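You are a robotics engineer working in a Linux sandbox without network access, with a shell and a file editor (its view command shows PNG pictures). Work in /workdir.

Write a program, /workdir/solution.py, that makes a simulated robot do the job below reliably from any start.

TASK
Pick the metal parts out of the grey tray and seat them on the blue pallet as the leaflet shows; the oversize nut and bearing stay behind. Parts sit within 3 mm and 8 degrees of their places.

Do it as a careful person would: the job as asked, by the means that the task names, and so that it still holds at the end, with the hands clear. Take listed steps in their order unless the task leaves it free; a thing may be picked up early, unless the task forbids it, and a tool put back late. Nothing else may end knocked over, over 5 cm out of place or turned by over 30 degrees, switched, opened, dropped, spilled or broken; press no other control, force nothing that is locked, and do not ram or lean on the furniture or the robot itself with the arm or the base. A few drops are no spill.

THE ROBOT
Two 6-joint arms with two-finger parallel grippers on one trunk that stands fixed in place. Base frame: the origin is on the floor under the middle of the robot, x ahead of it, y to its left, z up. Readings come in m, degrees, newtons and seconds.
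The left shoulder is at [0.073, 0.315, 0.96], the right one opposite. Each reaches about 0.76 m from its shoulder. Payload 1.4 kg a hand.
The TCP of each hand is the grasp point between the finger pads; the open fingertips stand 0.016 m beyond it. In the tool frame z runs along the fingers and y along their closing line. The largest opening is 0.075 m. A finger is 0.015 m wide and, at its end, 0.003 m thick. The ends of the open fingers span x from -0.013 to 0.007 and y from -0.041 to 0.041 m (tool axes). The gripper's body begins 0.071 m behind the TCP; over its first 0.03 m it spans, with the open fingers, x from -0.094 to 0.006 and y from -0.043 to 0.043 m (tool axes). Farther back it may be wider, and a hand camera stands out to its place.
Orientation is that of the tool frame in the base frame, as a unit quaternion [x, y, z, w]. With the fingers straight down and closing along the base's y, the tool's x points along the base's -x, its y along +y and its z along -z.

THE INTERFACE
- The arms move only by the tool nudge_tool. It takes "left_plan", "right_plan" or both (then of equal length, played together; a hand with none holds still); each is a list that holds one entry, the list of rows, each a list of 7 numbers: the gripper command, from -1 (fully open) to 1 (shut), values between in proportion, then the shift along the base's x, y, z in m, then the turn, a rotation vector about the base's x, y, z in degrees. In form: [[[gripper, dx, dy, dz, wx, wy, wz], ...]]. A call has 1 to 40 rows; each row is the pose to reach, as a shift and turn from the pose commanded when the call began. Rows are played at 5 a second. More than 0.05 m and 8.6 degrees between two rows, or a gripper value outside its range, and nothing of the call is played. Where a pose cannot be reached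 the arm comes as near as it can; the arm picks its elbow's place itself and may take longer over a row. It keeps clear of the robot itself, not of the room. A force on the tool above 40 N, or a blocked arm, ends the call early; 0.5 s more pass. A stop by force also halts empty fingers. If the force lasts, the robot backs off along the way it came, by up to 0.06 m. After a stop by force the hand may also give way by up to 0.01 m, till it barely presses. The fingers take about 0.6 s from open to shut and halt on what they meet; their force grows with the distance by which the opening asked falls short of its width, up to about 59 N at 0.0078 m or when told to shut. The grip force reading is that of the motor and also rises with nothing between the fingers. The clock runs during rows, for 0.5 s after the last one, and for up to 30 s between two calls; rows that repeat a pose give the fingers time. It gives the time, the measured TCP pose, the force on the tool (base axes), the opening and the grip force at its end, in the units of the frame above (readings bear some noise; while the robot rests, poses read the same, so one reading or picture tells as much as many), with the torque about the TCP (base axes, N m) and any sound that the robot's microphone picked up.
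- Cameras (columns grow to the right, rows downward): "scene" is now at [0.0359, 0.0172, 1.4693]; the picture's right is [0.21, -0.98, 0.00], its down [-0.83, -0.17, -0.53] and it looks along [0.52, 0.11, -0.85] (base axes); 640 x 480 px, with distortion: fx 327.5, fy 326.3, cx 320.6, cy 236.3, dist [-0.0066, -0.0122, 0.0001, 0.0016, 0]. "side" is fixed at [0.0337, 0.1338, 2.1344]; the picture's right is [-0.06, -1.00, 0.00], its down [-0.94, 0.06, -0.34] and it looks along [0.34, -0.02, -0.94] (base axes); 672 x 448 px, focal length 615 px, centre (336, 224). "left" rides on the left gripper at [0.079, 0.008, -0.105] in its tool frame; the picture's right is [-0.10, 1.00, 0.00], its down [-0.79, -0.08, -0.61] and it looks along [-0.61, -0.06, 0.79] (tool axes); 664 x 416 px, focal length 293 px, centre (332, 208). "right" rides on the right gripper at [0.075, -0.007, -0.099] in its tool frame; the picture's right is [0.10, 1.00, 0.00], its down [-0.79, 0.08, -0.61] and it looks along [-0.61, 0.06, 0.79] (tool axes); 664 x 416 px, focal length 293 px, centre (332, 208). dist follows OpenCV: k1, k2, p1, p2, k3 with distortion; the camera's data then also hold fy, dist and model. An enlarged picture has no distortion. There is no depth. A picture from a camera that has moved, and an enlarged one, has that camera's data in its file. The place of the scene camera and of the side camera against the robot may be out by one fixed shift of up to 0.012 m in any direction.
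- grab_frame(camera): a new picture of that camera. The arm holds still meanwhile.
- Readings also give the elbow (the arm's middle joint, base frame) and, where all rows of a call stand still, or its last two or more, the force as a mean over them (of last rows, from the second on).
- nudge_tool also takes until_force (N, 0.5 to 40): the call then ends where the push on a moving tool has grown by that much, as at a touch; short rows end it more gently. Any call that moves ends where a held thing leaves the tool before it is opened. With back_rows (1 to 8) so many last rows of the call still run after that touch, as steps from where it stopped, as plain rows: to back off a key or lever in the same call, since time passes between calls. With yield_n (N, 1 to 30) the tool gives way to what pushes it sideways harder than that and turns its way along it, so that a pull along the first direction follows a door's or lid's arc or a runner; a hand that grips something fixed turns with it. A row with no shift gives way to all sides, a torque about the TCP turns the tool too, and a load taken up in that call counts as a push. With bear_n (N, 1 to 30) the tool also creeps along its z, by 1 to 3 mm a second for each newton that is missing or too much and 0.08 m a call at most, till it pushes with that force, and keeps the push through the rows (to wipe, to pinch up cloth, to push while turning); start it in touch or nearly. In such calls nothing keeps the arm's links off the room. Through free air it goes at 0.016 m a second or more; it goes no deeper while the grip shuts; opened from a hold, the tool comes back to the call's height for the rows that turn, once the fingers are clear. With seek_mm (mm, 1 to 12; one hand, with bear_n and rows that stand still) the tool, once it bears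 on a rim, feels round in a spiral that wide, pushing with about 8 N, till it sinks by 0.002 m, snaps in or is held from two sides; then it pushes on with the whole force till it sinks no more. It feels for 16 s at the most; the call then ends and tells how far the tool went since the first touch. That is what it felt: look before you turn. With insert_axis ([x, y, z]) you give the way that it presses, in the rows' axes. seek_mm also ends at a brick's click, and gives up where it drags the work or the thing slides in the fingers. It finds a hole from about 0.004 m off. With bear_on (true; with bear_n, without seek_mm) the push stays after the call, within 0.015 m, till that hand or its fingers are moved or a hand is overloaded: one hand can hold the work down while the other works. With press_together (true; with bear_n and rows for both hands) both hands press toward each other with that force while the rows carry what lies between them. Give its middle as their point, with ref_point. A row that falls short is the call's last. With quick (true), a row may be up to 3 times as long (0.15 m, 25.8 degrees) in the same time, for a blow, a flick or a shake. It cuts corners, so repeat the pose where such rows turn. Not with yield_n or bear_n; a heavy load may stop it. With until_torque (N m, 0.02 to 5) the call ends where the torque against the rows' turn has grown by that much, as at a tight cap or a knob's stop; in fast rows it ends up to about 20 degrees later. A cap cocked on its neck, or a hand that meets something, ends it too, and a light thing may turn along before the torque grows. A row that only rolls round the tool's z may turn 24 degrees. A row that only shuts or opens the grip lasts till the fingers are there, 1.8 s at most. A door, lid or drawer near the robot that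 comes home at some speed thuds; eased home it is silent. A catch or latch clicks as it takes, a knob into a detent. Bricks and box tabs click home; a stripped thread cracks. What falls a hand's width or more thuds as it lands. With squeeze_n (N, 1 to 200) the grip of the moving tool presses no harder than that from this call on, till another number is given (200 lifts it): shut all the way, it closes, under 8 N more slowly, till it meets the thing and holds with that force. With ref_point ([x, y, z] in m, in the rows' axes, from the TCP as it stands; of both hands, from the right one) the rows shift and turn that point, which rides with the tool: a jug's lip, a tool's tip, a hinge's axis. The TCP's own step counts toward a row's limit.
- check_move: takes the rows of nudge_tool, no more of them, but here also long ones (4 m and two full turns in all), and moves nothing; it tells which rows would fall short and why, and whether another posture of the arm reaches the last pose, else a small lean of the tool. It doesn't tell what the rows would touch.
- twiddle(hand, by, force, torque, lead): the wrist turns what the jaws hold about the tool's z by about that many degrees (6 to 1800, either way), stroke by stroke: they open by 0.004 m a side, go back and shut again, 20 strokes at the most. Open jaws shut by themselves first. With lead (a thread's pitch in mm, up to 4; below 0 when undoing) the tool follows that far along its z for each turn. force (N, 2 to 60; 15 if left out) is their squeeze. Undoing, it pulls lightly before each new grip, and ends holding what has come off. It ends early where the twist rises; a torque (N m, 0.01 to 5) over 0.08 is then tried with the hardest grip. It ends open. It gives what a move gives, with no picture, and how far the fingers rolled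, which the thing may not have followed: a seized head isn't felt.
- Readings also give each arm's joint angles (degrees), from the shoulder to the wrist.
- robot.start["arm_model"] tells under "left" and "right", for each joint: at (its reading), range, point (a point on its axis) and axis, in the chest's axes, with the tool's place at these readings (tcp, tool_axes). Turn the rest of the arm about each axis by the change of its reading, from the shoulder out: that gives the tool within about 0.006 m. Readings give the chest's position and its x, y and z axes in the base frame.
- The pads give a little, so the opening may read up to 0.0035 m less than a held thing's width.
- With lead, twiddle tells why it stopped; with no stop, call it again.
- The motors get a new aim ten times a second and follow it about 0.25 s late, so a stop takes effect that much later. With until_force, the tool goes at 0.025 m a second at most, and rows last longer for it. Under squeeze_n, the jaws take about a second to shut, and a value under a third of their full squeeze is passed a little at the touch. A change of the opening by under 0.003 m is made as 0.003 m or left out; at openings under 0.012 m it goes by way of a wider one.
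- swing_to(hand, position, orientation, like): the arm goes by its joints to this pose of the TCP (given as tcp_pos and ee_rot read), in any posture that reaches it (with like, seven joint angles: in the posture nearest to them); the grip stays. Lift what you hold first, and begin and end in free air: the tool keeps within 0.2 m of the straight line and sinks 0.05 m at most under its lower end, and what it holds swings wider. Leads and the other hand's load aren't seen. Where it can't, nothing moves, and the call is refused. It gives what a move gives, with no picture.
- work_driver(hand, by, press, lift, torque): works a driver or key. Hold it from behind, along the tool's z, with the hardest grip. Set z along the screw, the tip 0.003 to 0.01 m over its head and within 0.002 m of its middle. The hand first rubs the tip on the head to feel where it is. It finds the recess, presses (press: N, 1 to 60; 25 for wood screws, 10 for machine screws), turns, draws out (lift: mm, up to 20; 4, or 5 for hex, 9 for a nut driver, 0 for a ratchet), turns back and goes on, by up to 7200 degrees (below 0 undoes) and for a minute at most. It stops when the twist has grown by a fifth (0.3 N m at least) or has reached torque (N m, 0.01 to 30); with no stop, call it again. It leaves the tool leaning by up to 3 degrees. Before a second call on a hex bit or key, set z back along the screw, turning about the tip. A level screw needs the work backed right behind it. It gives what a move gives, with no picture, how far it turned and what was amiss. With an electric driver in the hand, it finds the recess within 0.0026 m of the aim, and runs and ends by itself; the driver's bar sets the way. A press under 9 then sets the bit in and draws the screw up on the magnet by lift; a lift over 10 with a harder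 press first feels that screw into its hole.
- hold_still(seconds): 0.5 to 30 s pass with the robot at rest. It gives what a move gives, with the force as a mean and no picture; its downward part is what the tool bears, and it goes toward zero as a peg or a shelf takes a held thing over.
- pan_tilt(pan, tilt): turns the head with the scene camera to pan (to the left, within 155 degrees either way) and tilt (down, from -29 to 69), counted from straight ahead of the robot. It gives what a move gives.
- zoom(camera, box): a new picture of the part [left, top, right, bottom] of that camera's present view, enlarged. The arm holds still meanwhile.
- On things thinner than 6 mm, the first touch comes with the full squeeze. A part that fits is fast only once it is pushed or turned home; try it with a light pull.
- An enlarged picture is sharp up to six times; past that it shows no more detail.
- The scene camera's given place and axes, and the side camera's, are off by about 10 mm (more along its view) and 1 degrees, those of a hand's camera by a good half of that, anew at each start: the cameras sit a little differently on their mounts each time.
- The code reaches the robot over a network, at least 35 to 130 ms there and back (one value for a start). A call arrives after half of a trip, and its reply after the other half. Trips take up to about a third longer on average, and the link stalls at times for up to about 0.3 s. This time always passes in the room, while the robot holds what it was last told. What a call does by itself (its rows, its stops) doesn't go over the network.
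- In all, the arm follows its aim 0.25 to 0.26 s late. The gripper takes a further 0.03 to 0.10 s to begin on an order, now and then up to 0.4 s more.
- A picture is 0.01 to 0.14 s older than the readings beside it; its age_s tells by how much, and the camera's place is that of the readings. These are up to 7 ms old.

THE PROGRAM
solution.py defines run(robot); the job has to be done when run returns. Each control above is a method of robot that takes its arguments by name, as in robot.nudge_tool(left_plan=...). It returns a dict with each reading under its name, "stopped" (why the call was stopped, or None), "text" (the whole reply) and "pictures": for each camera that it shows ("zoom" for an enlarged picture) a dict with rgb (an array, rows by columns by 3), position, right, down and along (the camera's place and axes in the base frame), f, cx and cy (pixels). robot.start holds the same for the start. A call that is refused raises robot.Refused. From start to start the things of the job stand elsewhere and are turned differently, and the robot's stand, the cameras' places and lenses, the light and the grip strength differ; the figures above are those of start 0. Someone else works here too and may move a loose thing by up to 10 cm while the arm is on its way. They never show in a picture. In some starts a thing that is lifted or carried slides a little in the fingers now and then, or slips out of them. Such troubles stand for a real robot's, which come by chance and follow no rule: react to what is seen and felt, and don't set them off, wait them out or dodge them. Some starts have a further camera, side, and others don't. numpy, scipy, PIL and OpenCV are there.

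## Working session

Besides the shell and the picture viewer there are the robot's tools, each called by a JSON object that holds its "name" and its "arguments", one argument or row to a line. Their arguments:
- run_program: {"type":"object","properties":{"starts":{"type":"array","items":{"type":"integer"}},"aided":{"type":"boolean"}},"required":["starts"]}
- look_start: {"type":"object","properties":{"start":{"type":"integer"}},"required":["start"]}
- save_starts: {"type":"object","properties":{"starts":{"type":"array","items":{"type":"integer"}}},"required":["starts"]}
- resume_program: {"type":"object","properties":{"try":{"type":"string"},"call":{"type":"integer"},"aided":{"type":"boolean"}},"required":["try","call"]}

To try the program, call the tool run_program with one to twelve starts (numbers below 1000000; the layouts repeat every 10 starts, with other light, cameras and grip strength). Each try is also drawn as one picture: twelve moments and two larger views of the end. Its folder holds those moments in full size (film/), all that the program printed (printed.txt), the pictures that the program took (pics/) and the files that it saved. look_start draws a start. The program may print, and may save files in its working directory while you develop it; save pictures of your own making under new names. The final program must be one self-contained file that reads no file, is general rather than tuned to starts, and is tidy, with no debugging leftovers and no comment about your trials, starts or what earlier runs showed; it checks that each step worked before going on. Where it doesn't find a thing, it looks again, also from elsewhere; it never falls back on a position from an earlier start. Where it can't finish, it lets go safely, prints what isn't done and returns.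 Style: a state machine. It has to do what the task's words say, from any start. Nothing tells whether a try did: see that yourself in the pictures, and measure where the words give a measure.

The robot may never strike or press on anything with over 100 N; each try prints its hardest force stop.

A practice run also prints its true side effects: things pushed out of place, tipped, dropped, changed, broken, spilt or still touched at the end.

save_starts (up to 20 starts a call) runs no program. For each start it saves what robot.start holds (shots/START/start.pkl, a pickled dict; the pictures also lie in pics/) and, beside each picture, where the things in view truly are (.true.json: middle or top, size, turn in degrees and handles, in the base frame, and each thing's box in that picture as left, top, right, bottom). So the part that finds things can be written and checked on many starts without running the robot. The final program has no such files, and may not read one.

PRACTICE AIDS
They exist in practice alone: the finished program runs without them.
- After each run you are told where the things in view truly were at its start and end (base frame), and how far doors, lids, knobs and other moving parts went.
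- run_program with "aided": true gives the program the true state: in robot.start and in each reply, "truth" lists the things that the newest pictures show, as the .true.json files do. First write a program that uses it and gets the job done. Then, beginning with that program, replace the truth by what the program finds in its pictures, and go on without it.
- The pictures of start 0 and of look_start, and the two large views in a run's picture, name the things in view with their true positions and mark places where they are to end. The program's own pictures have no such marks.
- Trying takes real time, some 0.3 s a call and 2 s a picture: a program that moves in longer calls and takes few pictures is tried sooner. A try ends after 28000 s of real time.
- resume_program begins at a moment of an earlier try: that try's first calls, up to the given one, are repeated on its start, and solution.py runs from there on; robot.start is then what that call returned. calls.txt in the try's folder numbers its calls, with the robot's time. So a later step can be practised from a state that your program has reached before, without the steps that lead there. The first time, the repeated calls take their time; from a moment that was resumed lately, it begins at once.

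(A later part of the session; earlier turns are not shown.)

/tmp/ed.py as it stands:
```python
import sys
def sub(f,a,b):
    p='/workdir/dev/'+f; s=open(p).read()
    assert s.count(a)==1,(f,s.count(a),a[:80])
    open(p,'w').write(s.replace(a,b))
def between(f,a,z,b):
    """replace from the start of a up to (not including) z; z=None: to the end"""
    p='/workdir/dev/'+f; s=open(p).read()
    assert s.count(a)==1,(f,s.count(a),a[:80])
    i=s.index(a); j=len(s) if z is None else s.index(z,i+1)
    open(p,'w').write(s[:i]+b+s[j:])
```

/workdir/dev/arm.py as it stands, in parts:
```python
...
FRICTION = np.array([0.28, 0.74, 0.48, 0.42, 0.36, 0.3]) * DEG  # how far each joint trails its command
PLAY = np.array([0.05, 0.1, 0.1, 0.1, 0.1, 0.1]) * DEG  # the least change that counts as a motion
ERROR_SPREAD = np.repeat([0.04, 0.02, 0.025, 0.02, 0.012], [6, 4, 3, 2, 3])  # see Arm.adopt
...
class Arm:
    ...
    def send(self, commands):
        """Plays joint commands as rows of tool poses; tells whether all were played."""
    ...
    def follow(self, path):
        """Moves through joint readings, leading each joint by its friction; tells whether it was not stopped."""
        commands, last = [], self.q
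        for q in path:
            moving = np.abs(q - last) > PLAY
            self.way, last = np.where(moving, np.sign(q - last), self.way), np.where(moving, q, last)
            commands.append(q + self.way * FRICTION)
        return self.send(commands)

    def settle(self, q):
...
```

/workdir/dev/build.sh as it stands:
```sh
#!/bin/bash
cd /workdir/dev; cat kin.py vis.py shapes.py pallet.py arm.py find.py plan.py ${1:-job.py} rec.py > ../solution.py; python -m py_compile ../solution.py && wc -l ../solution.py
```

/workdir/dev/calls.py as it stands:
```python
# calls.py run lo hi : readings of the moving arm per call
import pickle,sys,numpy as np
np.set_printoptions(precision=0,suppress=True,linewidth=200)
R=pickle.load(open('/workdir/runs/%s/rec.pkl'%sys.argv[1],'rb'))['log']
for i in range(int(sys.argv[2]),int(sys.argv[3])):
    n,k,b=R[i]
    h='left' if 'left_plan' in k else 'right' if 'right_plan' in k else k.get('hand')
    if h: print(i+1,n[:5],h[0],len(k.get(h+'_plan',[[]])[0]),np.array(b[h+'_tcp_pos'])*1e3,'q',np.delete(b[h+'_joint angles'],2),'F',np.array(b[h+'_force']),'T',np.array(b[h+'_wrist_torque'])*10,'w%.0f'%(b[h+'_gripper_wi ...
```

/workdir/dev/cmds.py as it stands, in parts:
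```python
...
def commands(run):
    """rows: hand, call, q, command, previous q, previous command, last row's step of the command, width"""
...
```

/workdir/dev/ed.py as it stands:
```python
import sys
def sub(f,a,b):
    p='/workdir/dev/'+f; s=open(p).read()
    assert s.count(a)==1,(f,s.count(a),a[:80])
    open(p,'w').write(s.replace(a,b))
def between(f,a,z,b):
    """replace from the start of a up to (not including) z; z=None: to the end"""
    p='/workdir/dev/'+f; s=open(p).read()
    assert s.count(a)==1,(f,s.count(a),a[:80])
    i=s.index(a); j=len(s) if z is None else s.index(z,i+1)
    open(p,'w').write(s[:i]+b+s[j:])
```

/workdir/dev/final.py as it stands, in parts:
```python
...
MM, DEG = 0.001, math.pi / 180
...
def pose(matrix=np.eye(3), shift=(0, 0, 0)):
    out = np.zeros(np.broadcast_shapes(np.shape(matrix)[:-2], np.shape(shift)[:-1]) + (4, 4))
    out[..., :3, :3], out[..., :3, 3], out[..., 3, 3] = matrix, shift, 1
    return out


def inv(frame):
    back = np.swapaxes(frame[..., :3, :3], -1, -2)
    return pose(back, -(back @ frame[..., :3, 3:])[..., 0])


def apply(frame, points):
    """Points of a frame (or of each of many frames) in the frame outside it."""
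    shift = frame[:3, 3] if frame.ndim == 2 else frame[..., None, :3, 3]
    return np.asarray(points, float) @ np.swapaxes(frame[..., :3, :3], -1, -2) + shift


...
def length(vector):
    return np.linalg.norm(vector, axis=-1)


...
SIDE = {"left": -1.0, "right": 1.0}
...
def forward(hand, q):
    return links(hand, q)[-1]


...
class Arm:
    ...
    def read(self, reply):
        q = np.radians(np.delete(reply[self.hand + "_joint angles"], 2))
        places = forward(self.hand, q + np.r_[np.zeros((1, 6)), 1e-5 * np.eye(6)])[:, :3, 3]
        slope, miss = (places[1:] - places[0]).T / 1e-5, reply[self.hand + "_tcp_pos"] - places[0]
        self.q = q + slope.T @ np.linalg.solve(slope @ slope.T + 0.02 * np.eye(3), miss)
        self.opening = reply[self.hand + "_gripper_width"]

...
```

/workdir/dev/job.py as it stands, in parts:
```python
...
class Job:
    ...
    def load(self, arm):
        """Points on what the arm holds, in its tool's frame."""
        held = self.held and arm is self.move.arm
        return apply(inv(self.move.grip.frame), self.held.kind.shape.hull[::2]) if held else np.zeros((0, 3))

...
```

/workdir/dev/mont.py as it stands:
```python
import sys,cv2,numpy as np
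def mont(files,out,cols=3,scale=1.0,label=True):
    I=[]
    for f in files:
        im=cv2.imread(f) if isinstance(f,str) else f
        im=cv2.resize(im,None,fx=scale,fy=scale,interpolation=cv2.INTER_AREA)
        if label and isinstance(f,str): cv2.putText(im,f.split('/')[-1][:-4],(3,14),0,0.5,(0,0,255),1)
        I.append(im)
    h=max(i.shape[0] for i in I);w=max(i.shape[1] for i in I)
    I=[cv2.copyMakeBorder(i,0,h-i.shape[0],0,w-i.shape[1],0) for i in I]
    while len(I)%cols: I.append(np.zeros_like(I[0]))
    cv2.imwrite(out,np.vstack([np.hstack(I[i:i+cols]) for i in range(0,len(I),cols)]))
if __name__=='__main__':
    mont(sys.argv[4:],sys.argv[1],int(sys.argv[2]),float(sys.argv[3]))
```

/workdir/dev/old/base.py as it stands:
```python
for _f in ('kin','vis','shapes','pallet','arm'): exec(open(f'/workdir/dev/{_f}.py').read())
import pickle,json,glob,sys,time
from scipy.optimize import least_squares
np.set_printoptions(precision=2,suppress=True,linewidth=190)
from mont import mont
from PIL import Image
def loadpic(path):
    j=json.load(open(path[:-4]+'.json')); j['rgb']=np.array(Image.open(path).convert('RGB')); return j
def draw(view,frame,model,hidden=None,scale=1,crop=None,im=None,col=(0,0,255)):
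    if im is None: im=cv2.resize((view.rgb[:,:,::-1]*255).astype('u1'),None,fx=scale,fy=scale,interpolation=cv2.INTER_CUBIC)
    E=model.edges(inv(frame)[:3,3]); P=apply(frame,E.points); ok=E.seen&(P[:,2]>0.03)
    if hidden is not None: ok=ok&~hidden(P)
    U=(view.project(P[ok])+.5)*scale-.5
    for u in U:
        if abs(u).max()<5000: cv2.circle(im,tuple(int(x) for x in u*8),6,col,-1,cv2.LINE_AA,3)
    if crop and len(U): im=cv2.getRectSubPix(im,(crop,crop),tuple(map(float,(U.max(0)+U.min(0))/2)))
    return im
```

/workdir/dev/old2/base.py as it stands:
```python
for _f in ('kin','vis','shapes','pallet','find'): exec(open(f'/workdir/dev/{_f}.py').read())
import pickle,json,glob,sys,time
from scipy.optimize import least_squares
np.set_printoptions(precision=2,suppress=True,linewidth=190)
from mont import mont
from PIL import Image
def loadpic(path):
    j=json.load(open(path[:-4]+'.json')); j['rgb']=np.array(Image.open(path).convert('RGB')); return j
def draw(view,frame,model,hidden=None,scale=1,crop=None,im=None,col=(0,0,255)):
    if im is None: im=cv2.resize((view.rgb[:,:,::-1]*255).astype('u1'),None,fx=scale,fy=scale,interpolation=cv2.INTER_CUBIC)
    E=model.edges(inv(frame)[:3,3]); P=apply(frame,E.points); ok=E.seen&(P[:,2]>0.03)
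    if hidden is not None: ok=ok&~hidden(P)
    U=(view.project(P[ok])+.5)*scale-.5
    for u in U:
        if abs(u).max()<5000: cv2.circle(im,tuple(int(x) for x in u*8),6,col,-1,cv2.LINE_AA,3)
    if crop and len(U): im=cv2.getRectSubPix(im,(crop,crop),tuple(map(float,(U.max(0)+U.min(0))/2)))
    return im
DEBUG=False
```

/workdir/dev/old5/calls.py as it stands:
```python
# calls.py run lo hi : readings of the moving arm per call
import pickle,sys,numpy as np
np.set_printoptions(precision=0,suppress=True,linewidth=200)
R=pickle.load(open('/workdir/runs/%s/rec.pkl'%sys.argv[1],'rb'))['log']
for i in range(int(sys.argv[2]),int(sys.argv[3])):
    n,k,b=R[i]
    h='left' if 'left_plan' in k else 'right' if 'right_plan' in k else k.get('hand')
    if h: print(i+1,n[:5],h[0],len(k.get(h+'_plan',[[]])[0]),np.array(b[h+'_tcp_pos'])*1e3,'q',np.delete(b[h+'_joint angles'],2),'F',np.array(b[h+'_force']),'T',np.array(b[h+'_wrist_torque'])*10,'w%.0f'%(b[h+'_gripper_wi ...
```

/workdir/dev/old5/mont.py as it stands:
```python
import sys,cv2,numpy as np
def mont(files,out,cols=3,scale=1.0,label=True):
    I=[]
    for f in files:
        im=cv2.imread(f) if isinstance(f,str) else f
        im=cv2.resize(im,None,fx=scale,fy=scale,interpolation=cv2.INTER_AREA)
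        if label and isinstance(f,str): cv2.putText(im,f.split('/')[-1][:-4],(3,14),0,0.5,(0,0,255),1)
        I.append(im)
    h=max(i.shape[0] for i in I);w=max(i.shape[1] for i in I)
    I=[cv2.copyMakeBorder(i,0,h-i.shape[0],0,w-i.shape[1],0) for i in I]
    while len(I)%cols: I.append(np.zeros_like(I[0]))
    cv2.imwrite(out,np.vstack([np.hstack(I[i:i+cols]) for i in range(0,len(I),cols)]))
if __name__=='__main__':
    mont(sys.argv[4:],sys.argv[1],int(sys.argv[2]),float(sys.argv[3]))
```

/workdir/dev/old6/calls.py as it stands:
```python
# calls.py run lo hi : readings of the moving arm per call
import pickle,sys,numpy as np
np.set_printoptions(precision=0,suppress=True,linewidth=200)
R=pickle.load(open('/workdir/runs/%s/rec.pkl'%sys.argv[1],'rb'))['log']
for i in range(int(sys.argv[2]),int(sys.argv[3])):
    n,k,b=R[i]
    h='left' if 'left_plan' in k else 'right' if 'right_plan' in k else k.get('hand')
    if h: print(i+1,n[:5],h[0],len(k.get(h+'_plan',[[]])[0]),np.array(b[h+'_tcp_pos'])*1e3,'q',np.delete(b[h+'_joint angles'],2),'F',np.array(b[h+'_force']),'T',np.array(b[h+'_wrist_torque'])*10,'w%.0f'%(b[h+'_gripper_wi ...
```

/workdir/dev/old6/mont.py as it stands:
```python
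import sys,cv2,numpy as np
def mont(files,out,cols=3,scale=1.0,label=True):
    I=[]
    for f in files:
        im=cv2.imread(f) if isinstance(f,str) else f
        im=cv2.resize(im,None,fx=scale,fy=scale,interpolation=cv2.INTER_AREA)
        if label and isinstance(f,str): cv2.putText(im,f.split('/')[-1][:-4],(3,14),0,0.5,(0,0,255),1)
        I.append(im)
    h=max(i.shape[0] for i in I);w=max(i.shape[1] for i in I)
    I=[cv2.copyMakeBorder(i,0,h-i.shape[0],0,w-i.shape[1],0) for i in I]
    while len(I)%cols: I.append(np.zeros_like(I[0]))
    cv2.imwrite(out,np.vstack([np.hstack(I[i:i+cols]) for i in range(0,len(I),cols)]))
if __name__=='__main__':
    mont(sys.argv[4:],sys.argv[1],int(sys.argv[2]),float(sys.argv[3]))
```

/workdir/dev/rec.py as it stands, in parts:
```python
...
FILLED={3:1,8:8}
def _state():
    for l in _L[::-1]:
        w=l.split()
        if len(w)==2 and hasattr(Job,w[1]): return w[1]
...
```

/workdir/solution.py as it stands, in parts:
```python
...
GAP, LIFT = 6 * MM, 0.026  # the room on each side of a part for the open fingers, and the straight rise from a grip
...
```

View /tmp/b49.png

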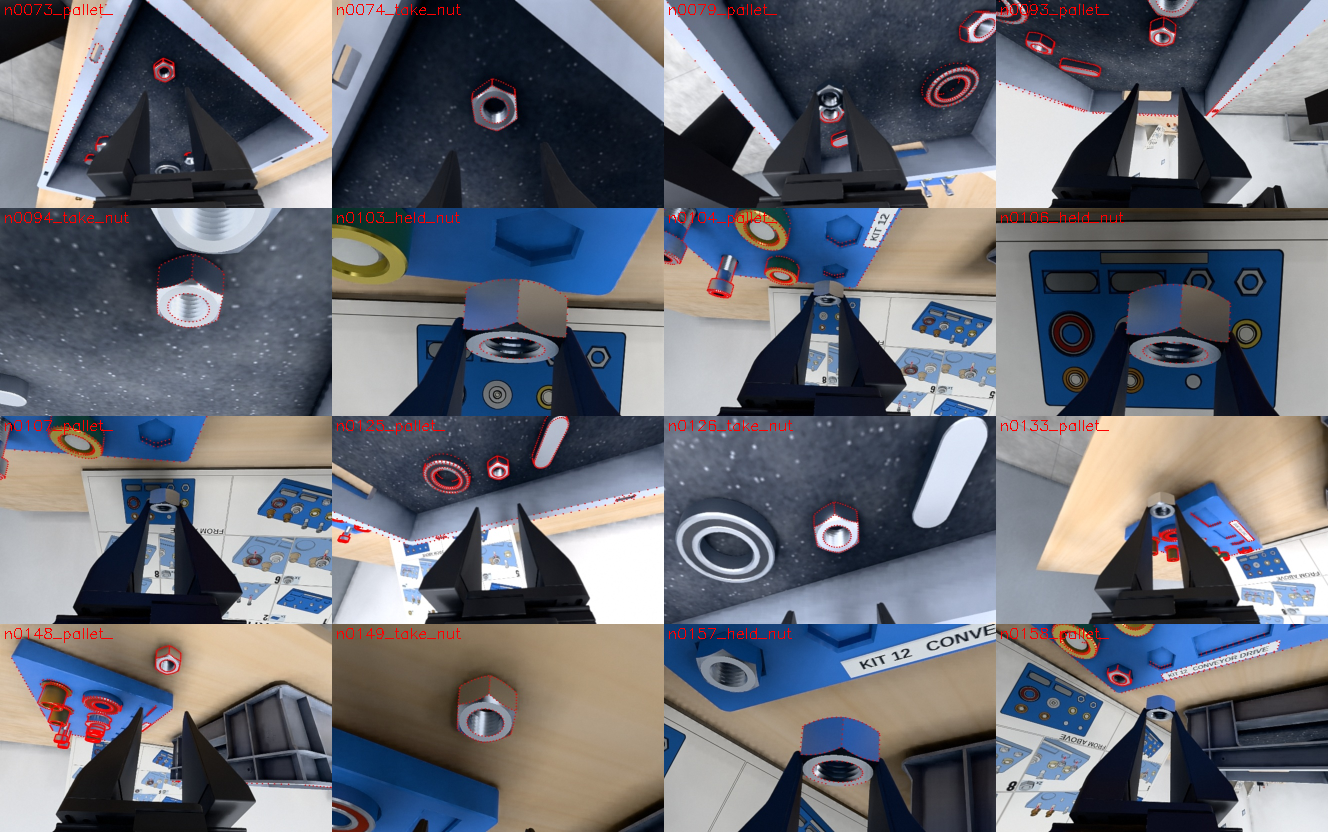

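```bash
cd /workdir/dev; python calls.py 049_start144 98 119; grep -E "^(9[0-9]|10[0-9]|11[0-9]) " ../runs/049_start144/log.txt | cut -c1-160; python - <<'E'
import pickle,numpy as np
np.set_printoptions(precision=1,suppress=True)
R=pickle.load(open('/workdir/runs/049_start144/rec.pkl','rb'))
for i in range(100,120):
    n,k,a=R['log'][i]
    print(i+1,n,[np.array(t['centre'])*1e3 for t in a.get('truth') or [] if 'steel nut' in (t.get('name') or t.get('thing'))][:2])
E
python mont.py /tmp/b49.png 2 1 ../runs/049_start144/n0104_pallet_.jpg ../runs/049_start144/n0107_pallet_.jpg
```

```text
99 nudge r 4 [446. 128. 911.] q [ 45.  61.  32.  59.  72. -26.] F [ 2.  0. -2.] T [ 0. -1. -0.] w23 
100 nudge r 17 [ 639. -189.  900.] q [ 14.  63.  31.  56. 104.  16.] F [7. 2. 0.] T [0. 1. 1.] w23 
101 swing r 0 [ 641. -188.  903.] q [ 14.  64.  28.  57. 104.  16.] F [ 2.  1. -1.] T [ 0. -0. -0.] w23 
102 nudge r 4 [ 652. -186.  832.] q [ 14.  64.  45.  38. 104.  16.] F [-3. -1.  1.] T [0. 0. 0.] w23 
105 nudge r 4 [ 681. -184.  814.] q [ 13.  72.  34.  37. 104.  16.] F [2. 0. 2.] T [1. 1. 0.] w23 
108 nudge r 6 [ 656. -188.  779.] q [ 13.  70.  43.  35. 104.  16.] F [-2. -2.  1.] T [0. 1. 0.] w23 
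109 nudge r 5 [ 661. -191.  785.] q [ 13.  70.  42.  35. 104.  16.] F [1. 0. 2.] T [ 0.  0. -0.] w23 
110 nudge r 4 [ 656. -189.  779.] q [ 13.  70.  44.  34. 105.  16.] F [6. 2. 2.] T [0. 1. 1.] w23 
111 nudge r 5 [ 657. -191.  780.] q [ 13.  71.  43.  35. 104.  16.] F [-8. -1.  1.] T [0. 0. 0.] w23 
112 nudge r 5 [ 657. -188.  782.] q [ 13.  70.  43.  35. 105.  16.] F [-1.  0.  2.] T [-0.  0.  0.] w23 
113 nudge r 4 [ 658. -189.  777.] q [ 13.  71.  43.  34. 104.  16.] F [-12.  -2.   5.] T [ 0. -2. -0.] w23 
114 nudge r 17 [ 657. -189.  775.] q [ 13.  71.  43.  34. 104.  16.] F [10.  4.  2.] T [ 0.  1. -1.] w23 
115 nudge r 1 [ 657. -189.  775.] q [ 13.  71.  44.  33. 104.  16.] F [10.  3. -1.] T [-0.  1. -1.] w23 
116 nudge r 2 [ 657. -189.  775.] q [ 13.  71.  44.  34. 104.  16.] F [ 3.  1. -1.] T [ 0. -0.  0.] w36 
117 nudge r 4 [ 656. -190.  797.] q [ 13.  69.  42.  38. 104.  16.] F [ 1.  2. -3.] T [ 0. -0. -0.] w36 
118 nudge r 3 [ 654. -191.  834.] q [ 13.  68.  36.  46. 104.  16.] F [-11.  -2.  -1.] T [-0. -1.  0.] w36 
119 nudge r 26 [ 219. -505. 1023.] q [-52.   2.  92.  80.  90.  -0.] F [ 2. -1.  1.] T [-0.  0. -0.] w36 
91 choose
91 nut R5.8 a38 t37 j6=-26 w24 @0.46,0.16,0.80
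91 take
93   pallet  0.81 [-5.1  0.8  1.8 -0.5  0.4  0. ] 450.59
94   take nut 0.76 [-0.4 -0.6  1.1]
95 miss [-0.1  0.4  2. ]
96 miss [ 0.7 -1.  -1.6]
97 grip 23.0 off [ 1.9 -0.9  1.5]
98 deliver
98 R1.3 a38 t37 j6=16 w24 seat
100 SETTLE False [-0.   0.  -2.7  1.4  0.   0. ]
102 line_up
103   held nut 0.85 [ 2.   0.3 -1.4  0.1  0.4  0.1]
104   pallet  0.21 [ 4.4 -1.9 -4.2  0.1  0.2 -0.3] 72.58
104   pallet  0.75 [-30.7   5.1  -6.3  -0.4  -3.    1.2] 434.14
106   held nut 0.91 [ 0.3  0.  -0.4  0.1  0.1 -0. ]
107   pallet  0.70 [15.6 -7.1  9.6  2.1  2.6 -0.1] 151.01
107 insert
108 miss [-2.1  1.5 -2. ]
109 miss [ 2.7 -0.9  4. ]
110 miss [-1.4  0.5 -2. ]
111 miss [-0.9 -1.7 -1.5]
112 miss [-0.6  1.4  0.7]
113 in [-0.3  0.6  4.2]
114 wiggled [-0.6  0.9  2.4]
114 back_off
117 survey
101 swing_to [array([603., 160., 811.]), array([ 636., -185.,  892.])]
102 nudge_tool [array([603., 160., 811.]), array([ 633., -187.,  801.])]
103 zoom [array([603., 160., 811.]), array([ 633., -187.,  801.])]
104 grab_frame [array([603., 160., 811.]), array([ 633., -187.,  800.])]
105 nudge_tool [array([603., 160., 811.]), array([ 681., -180.,  808.])]
106 zoom [array([603., 160., 811.]), array([ 681., -180.,  808.])]
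107 grab_frame [array([603., 160., 811.]), array([ 680., -180.,  808.])]
108 nudge_tool [array([603., 160., 811.]), array([ 656., -188.,  772.])]
109 nudge_tool [array([603., 160., 811.]), array([ 661., -187.,  778.])]
110 nudge_tool [array([603., 160., 811.]), array([ 657., -189.,  771.])]
111 nudge_tool [array([603., 160., 811.]), array([ 656., -188.,  772.])]
112 nudge_tool [array([603., 160., 811.]), array([ 657., -187.,  774.])]
113 nudge_tool [array([603., 160., 811.]), array([ 657., -185.,  769.])]
114 nudge_tool [array([603., 160., 811.]), array([ 657., -185.,  767.])]
115 nudge_tool [array([603., 160., 811.]), array([ 657., -185.,  767.])]
116 nudge_tool [array([603., 160., 811.]), array([ 657., -185.,  766.])]
117 nudge_tool [array([603., 160., 811.]), array([ 657., -185.,  766.])]
118 nudge_tool [array([603., 160., 811.]), array([ 657., -185.,  766.])]
119 nudge_tool [array([603., 160., 811.]), array([ 657., -185.,  766.])]
120 swing_to [array([603., 160., 811.]), array([ 657., -185.,  766.])]
```

View /tmp/b49.png

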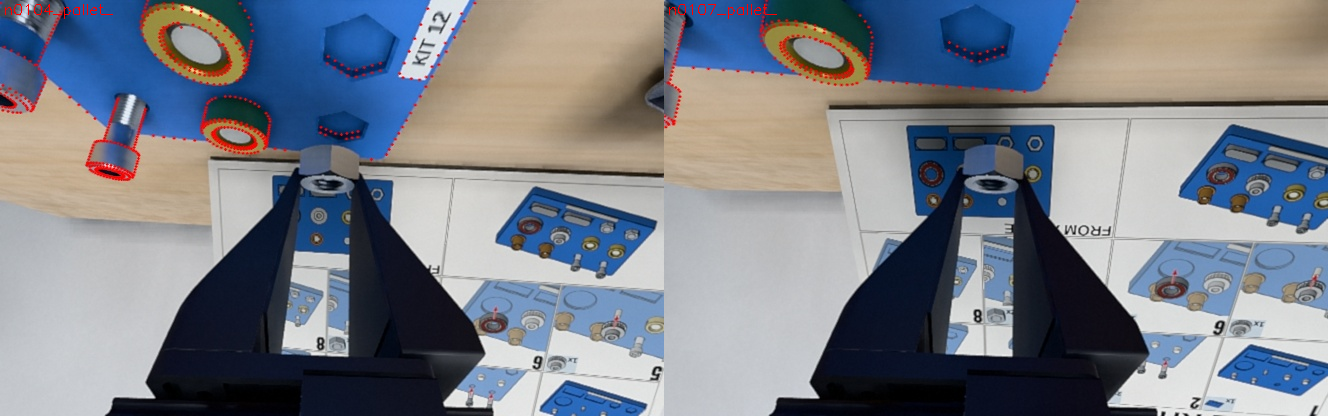

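```bash
cd /workdir/dev; export OMP_NUM_THREADS=1; cat > st1.py <<'E'
exec(open('/workdir/dev/base.py').read())
R=pickle.load(open('/workdir/runs/049_start144/rec.pkl','rb'))
S=R['start']; q0=np.radians(np.delete(S['right_joint angles'],2)); M=inv(forward('right',q0))@np.r_[S['pictures']['right']['position'],1]
for i in range(98,109):
    n,k,a=R['log'][i]
    if 'right_tcp_pos' in a:
        q=np.radians(np.delete(a['right_joint angles'],2)); print(i+1,n,'t',a['time_s'],'q',q/DEG,'cam from reading',(forward('right',q)@M)[:3]*1e3, len(k.get('right_plan',[[]])[0]))
        if i in(100,101,104): print(k, a['text'][:600])
    for c,p in a['pictures'].items(): print(i+1,n,'cam in picture',np.array(p['position'])*1e3,p.get('age_s'),list(a.keys())[:8])
E
python st1.py
```

```text
99 nudge_tool t 1107.6 q [ 44.6  60.6  31.9  59.1  71.6 -25.9] cam from reading [424.28   6.41 954.8 ] 4
100 nudge_tool t 1111.5 q [ 13.5  62.7  30.6  55.6 103.7  16.1] cam from reading [ 516.18 -177.97  944.96] 17
101 swing_to t 1112.3 q [ 13.5  63.8  28.   57.1 103.5  16.1] cam from reading [ 517.08 -177.52  946.95] 0
{'hand': 'right', 'position': [0.64210889426443, -0.18844346849200375, 0.9139717120769366], 'orientation': [0.054869304091465086, 0.952637256350039, -0.04036096982102236, 0.2963825389551392], 'like': [13.518469285043778, 62.73982503122978, 0.0, 27.918768233423357, 57.03594812990978, 103.73063853925139, 16.116984433921473]} time_s: 1112.3
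left_tcp_pos: [0.22, 0.504, 1.0228]
left_ee_rot: [-0.438, 0.897, 0.021, 0.048]
left_force: [0.4, -0.4, -0.3]
left_wrist_torque: [0.02, 0.02, 0.01]
left_gripper_width: 0.0361
left_grasp_force: 0.1
left_joint angles: [-52.0, 2.0, 0.0, 92.0, 80.0, 89.8, 0.0]
left_elbow: [0.0781, 0.323, 1.224]
right_tcp_pos: [0.6407, -0.1882, 0.9026]
right_ee_rot: [0.053, 0.956, -0.041, 0.286]
right_force: [1.8, 1.2, -1.4]
right_wrist_torque: [0.0, -0.05, -0.03]
right_gripper_width: 0.023
right_grasp_force: 54.1
right_joint angles: [13.5, 63.8, 0.0, 28.0, 57.1, 103.5, 16.1]
right_elbow: [0.3099, -0.
102 nudge_tool t 1113.8 q [ 13.5  63.6  45.1  38.4 103.6  16.1] cam from reading [ 526.7  -175.32  872.89] 4
{'right_plan': [[[1.0, 0.0007864987982878491, 0.0006576946243109227, -0.032284839654805775, -0.2656393345280231, 1.8007612672801048, 0.10548084790449726], [1.0, 0.005456012714993186, 0.0004765545166698637, -0.0574219889506381, -0.5289359299782792, 1.3010600862526882, -0.12585111676978805], [1.0, 0.007599603073659145, 0.0007512689371408365, -0.08280734597610251, -0.49314574818371454, 0.8731906302152133, -0.17008298644097483], [1.0, 0.007789896192543, 0.0006878091818934839, -0.09431444759585439, -0.47677785362562164, 0.6787284007940433, -0.19034804989645795]]]} time_s: 1113.8
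left_tcp_pos: [0.22, 0.504, 1.0228]
left_ee_rot: [-0.438, 0.897, 0.021, 0.048]
left_force: [0.8, 1.0, 0.1]
left_wrist_torque: [0.02, 0.01, 0.0]
left_gripper_width: 0.0361
left_grasp_force: 0.1
left_joint angles: [-52.0, 2.0, 0.0, 92.0, 80.0, 89.8, 0.0]
left_elbow: [0.0781, 0.323, 1.224]
right_tcp_pos: [0.6516, -0.1865, 0.8324]
right_ee_rot: [0.055, 0.951, -0.038, 0.301]
right_force: [-2.8, -0.9, 0.7]
right_wrist_torque: [0.04, 0.03, 0.01]
right_gripper_width: 0.023
right_grasp_force: 54.4
right_joint angles: [13.5, 63.6, 0.0, 45.1, 38.4, 103.6, 16.1]
right_elbow: [0.309, -0.24, 
103 zoom cam in picture [ 527.  -176.2  871.6] 0.093 ['stopped', 'text', '3.46 times; it has an f, cx and cy of its own', 'truth', 'pictures']
104 grab_frame cam in picture [ 523.  -177.5  866. ] 0.082 ['stopped', 'text', 'taken', 'truth', 'pictures']
105 nudge_tool t 1116.5 q [ 13.1  72.2  34.   37.3 103.8  16.1] cam from reading [ 554.06 -172.66  845.96] 4
{'right_plan': [[[1.0, 0.008025621976057273, 0.0010115058162392387, 0.005614946064024462, 0.4954953894452232, -1.9633424471661682, -0.05740417268311573], [1.0, 0.017829493012300524, -0.0013280160661579554, -0.0017172362827275744, 0.6103236585552226, -3.093990067221062, -0.5076221800248422], [1.0, 0.027116111951981048, -0.000739926640191374, -0.00902503696169199, 0.7298351489476128, -4.223397466956263, -0.6781186883726263], [1.0, 0.031349730440035084, -0.00047057653647766817, -0.012338394505508887, 0.7841268890886214, -4.736766719811142, -0.7556978614384574]]]} time_s: 1116.5
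left_tcp_pos: [0.22, 0.504, 1.0228]
left_ee_rot: [-0.438, 0.897, 0.021, 0.048]
left_force: [0.4, -0.6, -0.1]
left_wrist_torque: [-0.03, 0.01, 0.0]
left_gripper_width: 0.0361
left_grasp_force: 0.0
left_joint angles: [-52.1, 2.0, 0.0, 92.0, 80.0, 89.8, 0.0]
left_elbow: [0.0781, 0.323, 1.224]
right_tcp_pos: [0.6814, -0.1838, 0.8136]
right_ee_rot: [0.062, 0.941, -0.031, 0.33]
right_force: [1.5, 0.3, 1.6]
right_wrist_torque: [0.06, 0.1, 0.03]
right_gripper_width: 0.023
right_grasp_force: 54.5
right_joint angles: [13.1, 72.2, 0.0, 34.0, 37.3, 103.8, 16.1]
right_elbow: [0.324, -0.238, 
106 zoom cam in picture [ 555.7 -172.8  847.1] 0.092 ['stopped', 'text', '3.43 times; it has an f, cx and cy of its own', 'truth', 'pictures']
107 grab_frame cam in picture [ 555.6 -172.9  847. ] 0.108 ['stopped', 'text', 'taken', 'truth', 'pictures']
108 nudge_tool t 1119.0 q [ 13.4  70.4  43.4  34.8 104.3  16.2] cam from reading [ 531.61 -175.64  822.38] 6
109 nudge_tool t 1120.6 q [ 13.1  70.5  42.1  34.9 104.4  16. ] cam from reading [ 536.66 -177.62  826.65] 5
```

```bash
cd /workdir/dev; export OMP_NUM_THREADS=1; cat > st2.py <<'E'
exec(open('/workdir/dev/base.py').read())
rows=[]
for f in sorted(glob.glob('/workdir/runs/'+sys.argv[1]+'/rec.pkl')):
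    R=pickle.load(open(f,'rb')); S=R['start']; last=S; run=f.split('/')[-2]
    TP=lambda a,h:pose(Rotation.from_quat(a[h+'_ee_rot']).as_matrix(),a[h+'_tcp_pos'])
    M={h:inv(TP(S,h))@np.r_[S['pictures'][h]['position'],1] for h in SIDE}
    V={v['n']:v for v in R['views'] if v['what']=='pallet'}
    for i,(n,k,a) in enumerate(R['log']):
        if 'right_tcp_pos' in a: last=a; lastn=n; lk=k
        h=k.get('camera')
        if h in SIDE and i>14:
            p=list(a['pictures'].values())[0]; d=(np.array(p['position'])-(TP(last,h)@M[h])[:3])*1e3
            v=V.get(i+1); c=np.nan
            if v is not None and v['share']>.55: T=TP(last,h)[:3,3]; c=length(apply(v['fit']@inv(v['prior']),T)-T)*1e3
            rows.append((length(d),c,last[h+'_joint angles'][3],run,i+1,d,lastn))
D=np.array([r[:3] for r in rows]); print(len(D),'dev percentiles',np.percentile(D[:,0],[50,90,99,99.9,100]))
for lo,hi in((0,.6),(.6,1),(1,2),(2,4),(4,99)):
    m=(D[:,0]>=lo)&(D[:,0]<hi); print(lo,hi,m.sum(),'correction',np.nanpercentile(D[m,1],[50,90,100]) if m.any() else '')
for r in sorted(rows,key=lambda r:-r[0])[:12]: print(*[np.round(x,1) if not isinstance(x,str) else x for x in r])
print('big corrections after calibration')
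for r in sorted([r for r in rows if r[4]>75 and r[1]>0],key=lambda r:-r[1])[:12]: print(*[np.round(x,1) if not isinstance(x,str) else x for x in r])
E
python st2.py '0[34][0579]_*'
```

```text
5320 dev percentiles [ 0.85  1.72  2.62  4.02 12.64]
0 0.6 1684 correction [ 1.38  3.31 35.16]
0.6 1 1493 correction [ 1.59  3.58 29.03]
1 2 1881 correction [ 2.05  4.8  32.87]
2 4 256 correction [ 2.75  5.43 28.74]
4 99 6 correction [20.57 31.23 32.04]
12.6 30.0 25.0 045_start141 320 [  0.3  -0.2 -12.6] nudge_tool
7.9 32.0 45.1 049_start144 104 [-3.9 -1.9 -6.6] nudge_tool
4.6 20.6 40.5 040_start128 464 [-3.6 -0.6 -2.7] nudge_tool
4.3 3.4 38.2 045_start140 534 [-1.6  1.4 -3.7] nudge_tool
4.2 nan 38.8 045_start134 406 [-1.7  1.3 -3.7] nudge_tool
4.1 4.2 39.1 045_start135 532 [-1.4  1.8 -3.4] nudge_tool
4.0 3.5 51.0 040_start126 293 [-1.7 -1.9 -3. ] nudge_tool
3.8 nan 38.6 040_start124 546 [1.4 2.6 2.4] nudge_tool
3.8 nan 51.0 040_start126 292 [-1.7 -1.8 -2.8] nudge_tool
3.7 2.3 47.2 045_start140 287 [-0.   2.4 -2.8] nudge_tool
3.6 15.4 31.9 040_start124 364 [ 2.1 -1.1  2.8] nudge_tool
3.6 nan 39.1 045_start135 531 [-1.3  1.7 -2.9] nudge_tool
big corrections after calibration
7.9 32.0 45.1 049_start144 104 [-3.9 -1.9 -6.6] nudge_tool
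12.6 30.0 25.0 045_start141 320 [  0.3  -0.2 -12.6] nudge_tool
1.8 26.0 25.6 040_start128 461 [ 0.5 -0.5 -1.6] nudge_tool
3.4 24.2 28.4 039_start118 444 [ 2.2 -0.6  2.5] nudge_tool
4.6 20.6 40.5 040_start128 464 [-3.6 -0.6 -2.7] nudge_tool
1.5 20.1 34.0 049_start144 107 [ 1.1 -0.5  0.9] nudge_tool
3.6 15.4 31.9 040_start124 364 [ 2.1 -1.1  2.8] nudge_tool
2.2 14.8 131.9 030_start105 467 [1.8 1.3 0.2] nudge_tool
1.1 13.1 27.7 030_start108 208 [-0.9  0.7 -0. ] swing_to
0.6 12.9 23.6 045_start141 313 [ 0.4 -0.   0.5] nudge_tool
0.5 11.7 121.4 035_start105 147 [-0.5  0.2  0. ] nudge_tool
0.4 11.6 30.8 045_start141 305 [-0.2 -0.3 -0.2] nudge_tool
```

```bash
cd /workdir/dev; python - <<'E'
import pickle
R=pickle.load(open('/workdir/runs/049_start144/rec.pkl','rb'))
k=R['log'][101][1]
open('/workdir/solution.py','w').write('''
import numpy as np
np.set_printoptions(precision=1,suppress=True,linewidth=200)
def show(n,a):
    t=[np.array(t['centre'])*1e3 for t in a.get('truth') or [] if 'steel nut' in (t.get('name') or t.get('thing'))]
    print(n,a.get('time_s'),np.array(a.get('right_tcp_pos',[0]))*1e3,a.get('right_joint angles'),a.get('right_force'),[x for x in t if x[1]<0],[np.array(p['position'])*1e3 for p in a['pictures'].values()])
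def run(robot):
    show('pic',robot.grab_frame(camera='right'))
    show('hold',robot.hold_still(seconds=.5))
    show('move',robot.nudge_tool(**%r))
    for i in range(3): show('pic',robot.grab_frame(camera='right'))
    for i in range(5):
        show('hold',robot.hold_still(seconds=.5)); show('pic',robot.grab_frame(camera='right'))
''' % k)
E
grep -n "swing_to" ../runs/049_start144/calls.txt | sed -n '1,400p' | tail -12; python calls.py 039_start118 440 447;  python calls.py 040_start128 458 467; python calls.py 045_start141 316 323
```

```text
487:487 854.3 s swing_to
516:516 894.4 s swing_to
565:565 994.0 s swing_to
587:587 1056.8 s swing_to
607:607 1089.1 s swing_to
620:620 1112.3 s swing_to
639:639 1141.8 s swing_to
659:659 1171.4 s swing_to
661:661 1179.3 s swing_to
692:692 1222.0 s swing_to
718:718 1261.1 s swing_to
739:739 1297.9 s swing_to
441 nudge r 4 [357. -89. 785.] q [ 35.  35. 105.  35.  97.  36.] F [-2. -0. -2.] T [ 0. -0. -0.] w23 
442 nudge r 14 [ 566. -278.  834.] q [  3.  70.  28.  76.  84. -28.] F [-6.  1. -1.] T [-0.  0. -0.] w23 
445 nudge r 7 [ 547. -280.  786.] q [  3.  64.  49.  62.  84. -28.] F [-13.   0.   6.] T [-1. -1.  0.] w23 
459 nudge r 13 [ 565. -277.  827.] q [ 2. 72. 26. 77. 97. 29.] F [6. 1. 1.] T [-0.  1. -0.] w23 
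462 nudge r 6 [ 554. -280.  797.] q [ 2. 68. 40. 68. 97. 29.] F [-3. -0.  9.] T [ 0. -0.  1.] w23 
465 nudge r 6 [ 590. -276.  804.] q [ 2. 72. 30. 67. 96. 29.] F [ 0.  0. -1.] T [-1.  0. -0.] w23 
466 nudge r 4 [ 584. -278.  801.] q [ 2. 71. 34. 66. 96. 29.] F [-11.  -1.   0.] T [-0.  0. -0.] w23 
467 nudge r 4 [ 584. -277.  799.] q [ 2. 72. 32. 67. 97. 29.] F [-3.  0.  0.] T [-0.  0. -0.] w23 
318 nudge r 4 [ 551. -260.  809.] q [ 4. 74. 25. 82. 99. 50.] F [-1.  0.  0.] T [0. 1. 0.] w21 
321 nudge r 5 [ 540. -262.  811.] q [ 4. 68. 36. 77. 99. 51.] F [-10.   0.   5.] T [ 1. -1.  0.] w21 
322 nudge r 3 [ 531. -260.  794.] q [ 4. 70. 36. 78. 99. 50.] F [2. 0. 1.] T [-0.  1. -1.] w21 
323 nudge r 4 [ 532. -262.  794.] q [ 4. 71. 36. 78. 99. 50.] F [-8. -1.  3.] T [-0. -1.  0.] w21 
```

{"name": "resume_program", "arguments": {
  "try": "049_start144",
  "call": 620,
  "aided": true
}}

```text
start 144: the program ran to its end; ended at 1121 s after 16 calls; force stops 0; side effects: kit nut is still touched; picture: runs/051_start144/film.png
truly, at the start (base frame, m): kit pallet middle [0.517, -0.282, 0.761], turned 170.0 degrees; cap screw middle [0.533, 0.283, 0.812], turned 4.0 degrees; cap screw middle [0.513, 0.058, 0.812], turned -18.0 degrees; bronze bush middle [0.609, 0.29, 0.817], turned -94.0 degrees; bronze bush middle [0.523, 0.132, 0.817], turned -94.0 degrees; shaft collar middle [0.588, 0.031, 0.811], turned 106.0 degrees; shaft collar middle [0.456, 0.173, 0.811], turned -19.0 degrees; toothed pulley middle [0.522, 0.204, 0.817], turned -94.0 degrees; ball bearing middle [0.455, 0.239, 0.811], turned -94.0 degrees; steel nut middle [0.603, 0.16, 0.811], turned -80.0 degrees; steel nut middle [0.453, 0.303, 0.811], turned -53.0 degrees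; parallel key middle [0.598, 0.221, 0.81], turned -32.0 degrees; parallel key middle [0.443, 0.049, 0.81], turned 10.0 degrees; oversize nut middle [0.438, 0.116, 0.813], turned -74.0 degrees; oversize bearing middle [0.585, 0.097, 0.811], turned -94.0 degrees; grey picking tray middle [0.518, 0.168, 0.799], turned -4.0 degrees
truly, at the end (base frame, m): kit pallet middle [0.551, -0.223, 0.761], turned 171.0 degrees; cap screw middle [0.637, -0.292, 0.775], turned 106.0 degrees; cap screw middle [0.582, -0.282, 0.775], turned 53.0 degrees; bronze bush middle [0.451, -0.262, 0.777], turned -106.0 degrees; bronze bush middle [0.513, -0.272, 0.777], turned -174.0 degrees; shaft collar middle [0.591, -0.229, 0.772], turned -97.0 degrees; shaft collar middle [0.646, -0.238, 0.772], turned -119.0 degrees; toothed pulley middle [0.525, -0.22, 0.778], turned -91.0 degrees; ball bearing middle [0.46, -0.211, 0.767], turned -160.0 degrees; steel nut middle [0.603, 0.16, 0.811], turned -80.0 degrees; steel nut middle [0.644, -0.184, 0.813], turned 170.0 degrees; parallel key middle [0.598, 0.221, 0.81], turned -32.0 degrees; parallel key middle [0.443, 0.049, 0.81], turned 10.0 degrees; leaflet middle [0.839, -0.097, 0.873], turned -90.0 degrees; oversize bearing middle [0.585, 0.097, 0.811], turned -94.0 degrees; oversize nut middle [0.438, 0.116, 0.813], turned -74.0 degrees
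pic None [0.] None None [array([ 635., -185.,  889.])] [array([ 516.8, -178. ,  944.5])]
hold 1113.7 [ 639.7 -188.5  900.7] [13.5, 62.9, 0.0, 30.2, 55.8, 103.6, 16.1] [1.3, 0.8, -1.6] [array([ 635., -185.,  889.])] []
move 1115.1 [ 651.5 -186.3  831. ] [13.5, 64.0, 0.0, 44.5, 38.8, 103.7, 16.1] [-0.2, 0.0, 2.4] [array([ 636., -186.,  804.])] []
pic None [0.] None None [array([ 636., -186.,  804.])] [array([ 526.5, -176.5,  870.7])]
pic None [0.] None None [array([ 636., -186.,  804.])] [array([ 525.3, -176.7,  869.3])]
pic None [0.] None None [array([ 636., -186.,  804.])] [array([ 524.3, -176.9,  868. ])]
hold 1116.3 [ 646.  -187.8  822. ] [13.5, 64.2, 0.0, 45.7, 38.8, 103.7, 16.1] [-12.9, -3.1, 0.3] [array([ 644., -184.,  813.])] []
pic None [0.] None None [array([ 644., -184.,  813.])] [array([ 523. , -177. ,  865.7])]
hold 1117.4 [ 646.1 -187.8  822. ] [13.5, 64.2, 0.0, 45.7, 38.8, 103.7, 16.1] [-12.4, -2.4, -0.6] [array([ 644., -184.,  813.])] []
pic None [0.] None None [array([ 644., -184.,  813.])] [array([ 523.1, -177. ,  865.7])]
hold 1118.5 [ 646.2 -187.9  822.1] [13.5, 64.2, 0.0, 45.7, 38.8, 103.7, 16.1] [-12.0, -2.9, -0.5] [array([ 644., -184.,  813.])] []
pic None [0.] None None [array([ 644., -184.,  813.])] [array([ 523.2, -177. ,  865.7])]
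hold 1119.6 [ 646.3 -187.9  822.1] [13.5, 64.2, 0.0, 45.7, 38.8, 103.7, 16.1] [-12.3, -2.6, -0.3] [array([ 644., -184.,  813.])] []
pic None [0.] None None [array([ 644., -184.,  813.])] [array([ 523.3, -177. ,  865.7])]
hold 1120.7 [ 646.4 -187.9  822.1] [13.5, 64.2, 0.0, 45.6, 38.8, 103.7, 16.1] [-11.9, -3.1, 0.8] [array([ 644., -184.,  813.])] []
pic None [0.] None None [array([ 644., -184.,  813.])] [array([ 523.4, -177. ,  865.7])]
```

```bash
cd /workdir/dev; export OMP_NUM_THREADS=1; cat >> st2.py <<'E'
print('by elbow')
N=np.array([r[4] for r in rows])
for lo,hi in((0,30),(30,35),(35,40),(40,45),(45,50),(50,55),(55,60),(60,70),(70,80),(80,100),(100,180)):
    m=(D[:,2]>=lo)&(D[:,2]<hi)&(N>75)
    if m.any(): print(lo,hi,m.sum(),'dev',np.percentile(D[m,0],[50,90,100]),'correction',np.nanpercentile(D[m,1],[50,90,98,100]))
E
python st2.py '0[34][0579]_*' | sed -n '/by elbow/,$p'
```

```text
by elbow
0 30 30 dev [ 1.35  2.98 12.64] correction [ 4.74 25.27 28.88 30.  ]
30 35 106 dev [1.25 2.05 3.65] correction [ 2.78  5.46 15.26 20.09]
35 40 280 dev [1.04 1.92 4.28] correction [2.03 3.81 7.27 8.14]
40 45 341 dev [1.   1.83 4.55] correction [ 1.65  3.3   4.76 20.57]
45 50 402 dev [0.99 1.93 7.92] correction [ 1.62  3.07  4.06 32.04]
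50 55 266 dev [0.98 2.01 3.95] correction [1.7  3.13 4.13 4.97]
55 60 260 dev [0.73 1.49 2.68] correction [ 1.66  2.92  3.99 10.38]
60 70 580 dev [0.86 1.6  2.93] correction [1.62 2.78 3.68 8.44]
70 80 508 dev [0.62 1.38 2.73] correction [1.21 2.34 3.41 4.83]
80 100 713 dev [0.68 1.47 2.69] correction [1.27 2.56 3.39 4.21]
100 180 1106 dev [0.71 1.39 2.34] correction [ 1.32  2.61  4.13 14.8 ]
```

```bash
cd /workdir/dev; cat > /tmp/e.py <<'E'
from ed import *
sub('arm.py','''PLAY = np.array''','''STRETCHED = 50 * DEG  # with a straighter elbow than this, the arm swings on after a move
PLAY = np.array''')
sub('arm.py','''        return self.send(commands)
''','''        return self.send(commands + commands[-1:] * (4 if last[2] < STRETCHED else 0))
''')
sub('rec.py','''def _state():''','''FORCE_FAR=True
if FORCE_FAR:
    _grips=grips
    def grips(kind,gap=GAP):
        for g in _grips(kind,gap):
            p=round(math.degrees(math.copysign(math.acos(min(1,-g.frame[2,2])),-g.frame[2,0])))
            if kind.name!='screw' and g.width<.05: g.cost+={38:-1,44:-4,50:-7}.get(p,9)+3
            yield g
def _state():''')
E
PYTHONPATH=. python /tmp/e.py; sed -i 's/^LIMIT=.*/LIMIT=900/' rec.py; ./build.sh; python - <<'E'
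ns={}; exec(open('/workdir/solution.py').read(),ns)
import math
for k in ('nut','key','screw'): print(k,[(round(math.degrees(math.copysign(math.acos(min(1,-g.frame[2,2])),-g.frame[2,0]))),g.cost) for g in ns['grips'](ns['KINDS'][k])])
E
```

```text
2402 ../solution.py
nut [(-32, 12.0), (-22, 12.0), (-12, 12.0), (0, 12.0), (12, 12.0), (22, 12.0), (32, 12.0), (38, 5.0), (44, 3.5), (50, 2.0)]
key [(-32, 12.0), (-22, 12.0), (-12, 12.0), (0, 12.0), (12, 12.0), (22, 12.0), (32, 12.0), (38, 5.0), (44, 3.5), (50, 2.0), (-32, 3.0), (-22, 3.0), (-12, 3.0), (0, 3.0), (12, 3.0), (22, 3.0), (32, 3.0), (38, 6.0), (44, 7.5), (50, 9.0)]
screw [(-128, 0.0), (-115, 0.0), (-102, 0.0), (-90, 0.0), (-78, 0.0), (-65, 0.0), (-55, 0.0), (-50, 0.0), (-45, 2.0), (-40, 2.0), (-32, 0.0), (-22, 0.0), (-12, 0.0), (0, 0.0), (12, 0.0), (22, 0.0), (32, 0.0), (40, 0.0), (45, 0.0), (50, 0.0), (55, 0.0), (65, 0.0), (78, 0.0), (90, 0.0), (102, 0.0), (115, 0.0), (128, 0.0)]
```

```bash
cd /workdir/dev; sed -i "s/if kind.name!='screw' and g.width<.05: g.cost+={38:-1,44:-4,50:-7}.get(p,9)+3/if kind.name!='screw': g.cost+={38:-1,44:-4,50:-7}.get(p,9)+3/" rec.py; ./build.sh
```

```text
2402 ../solution.py
```

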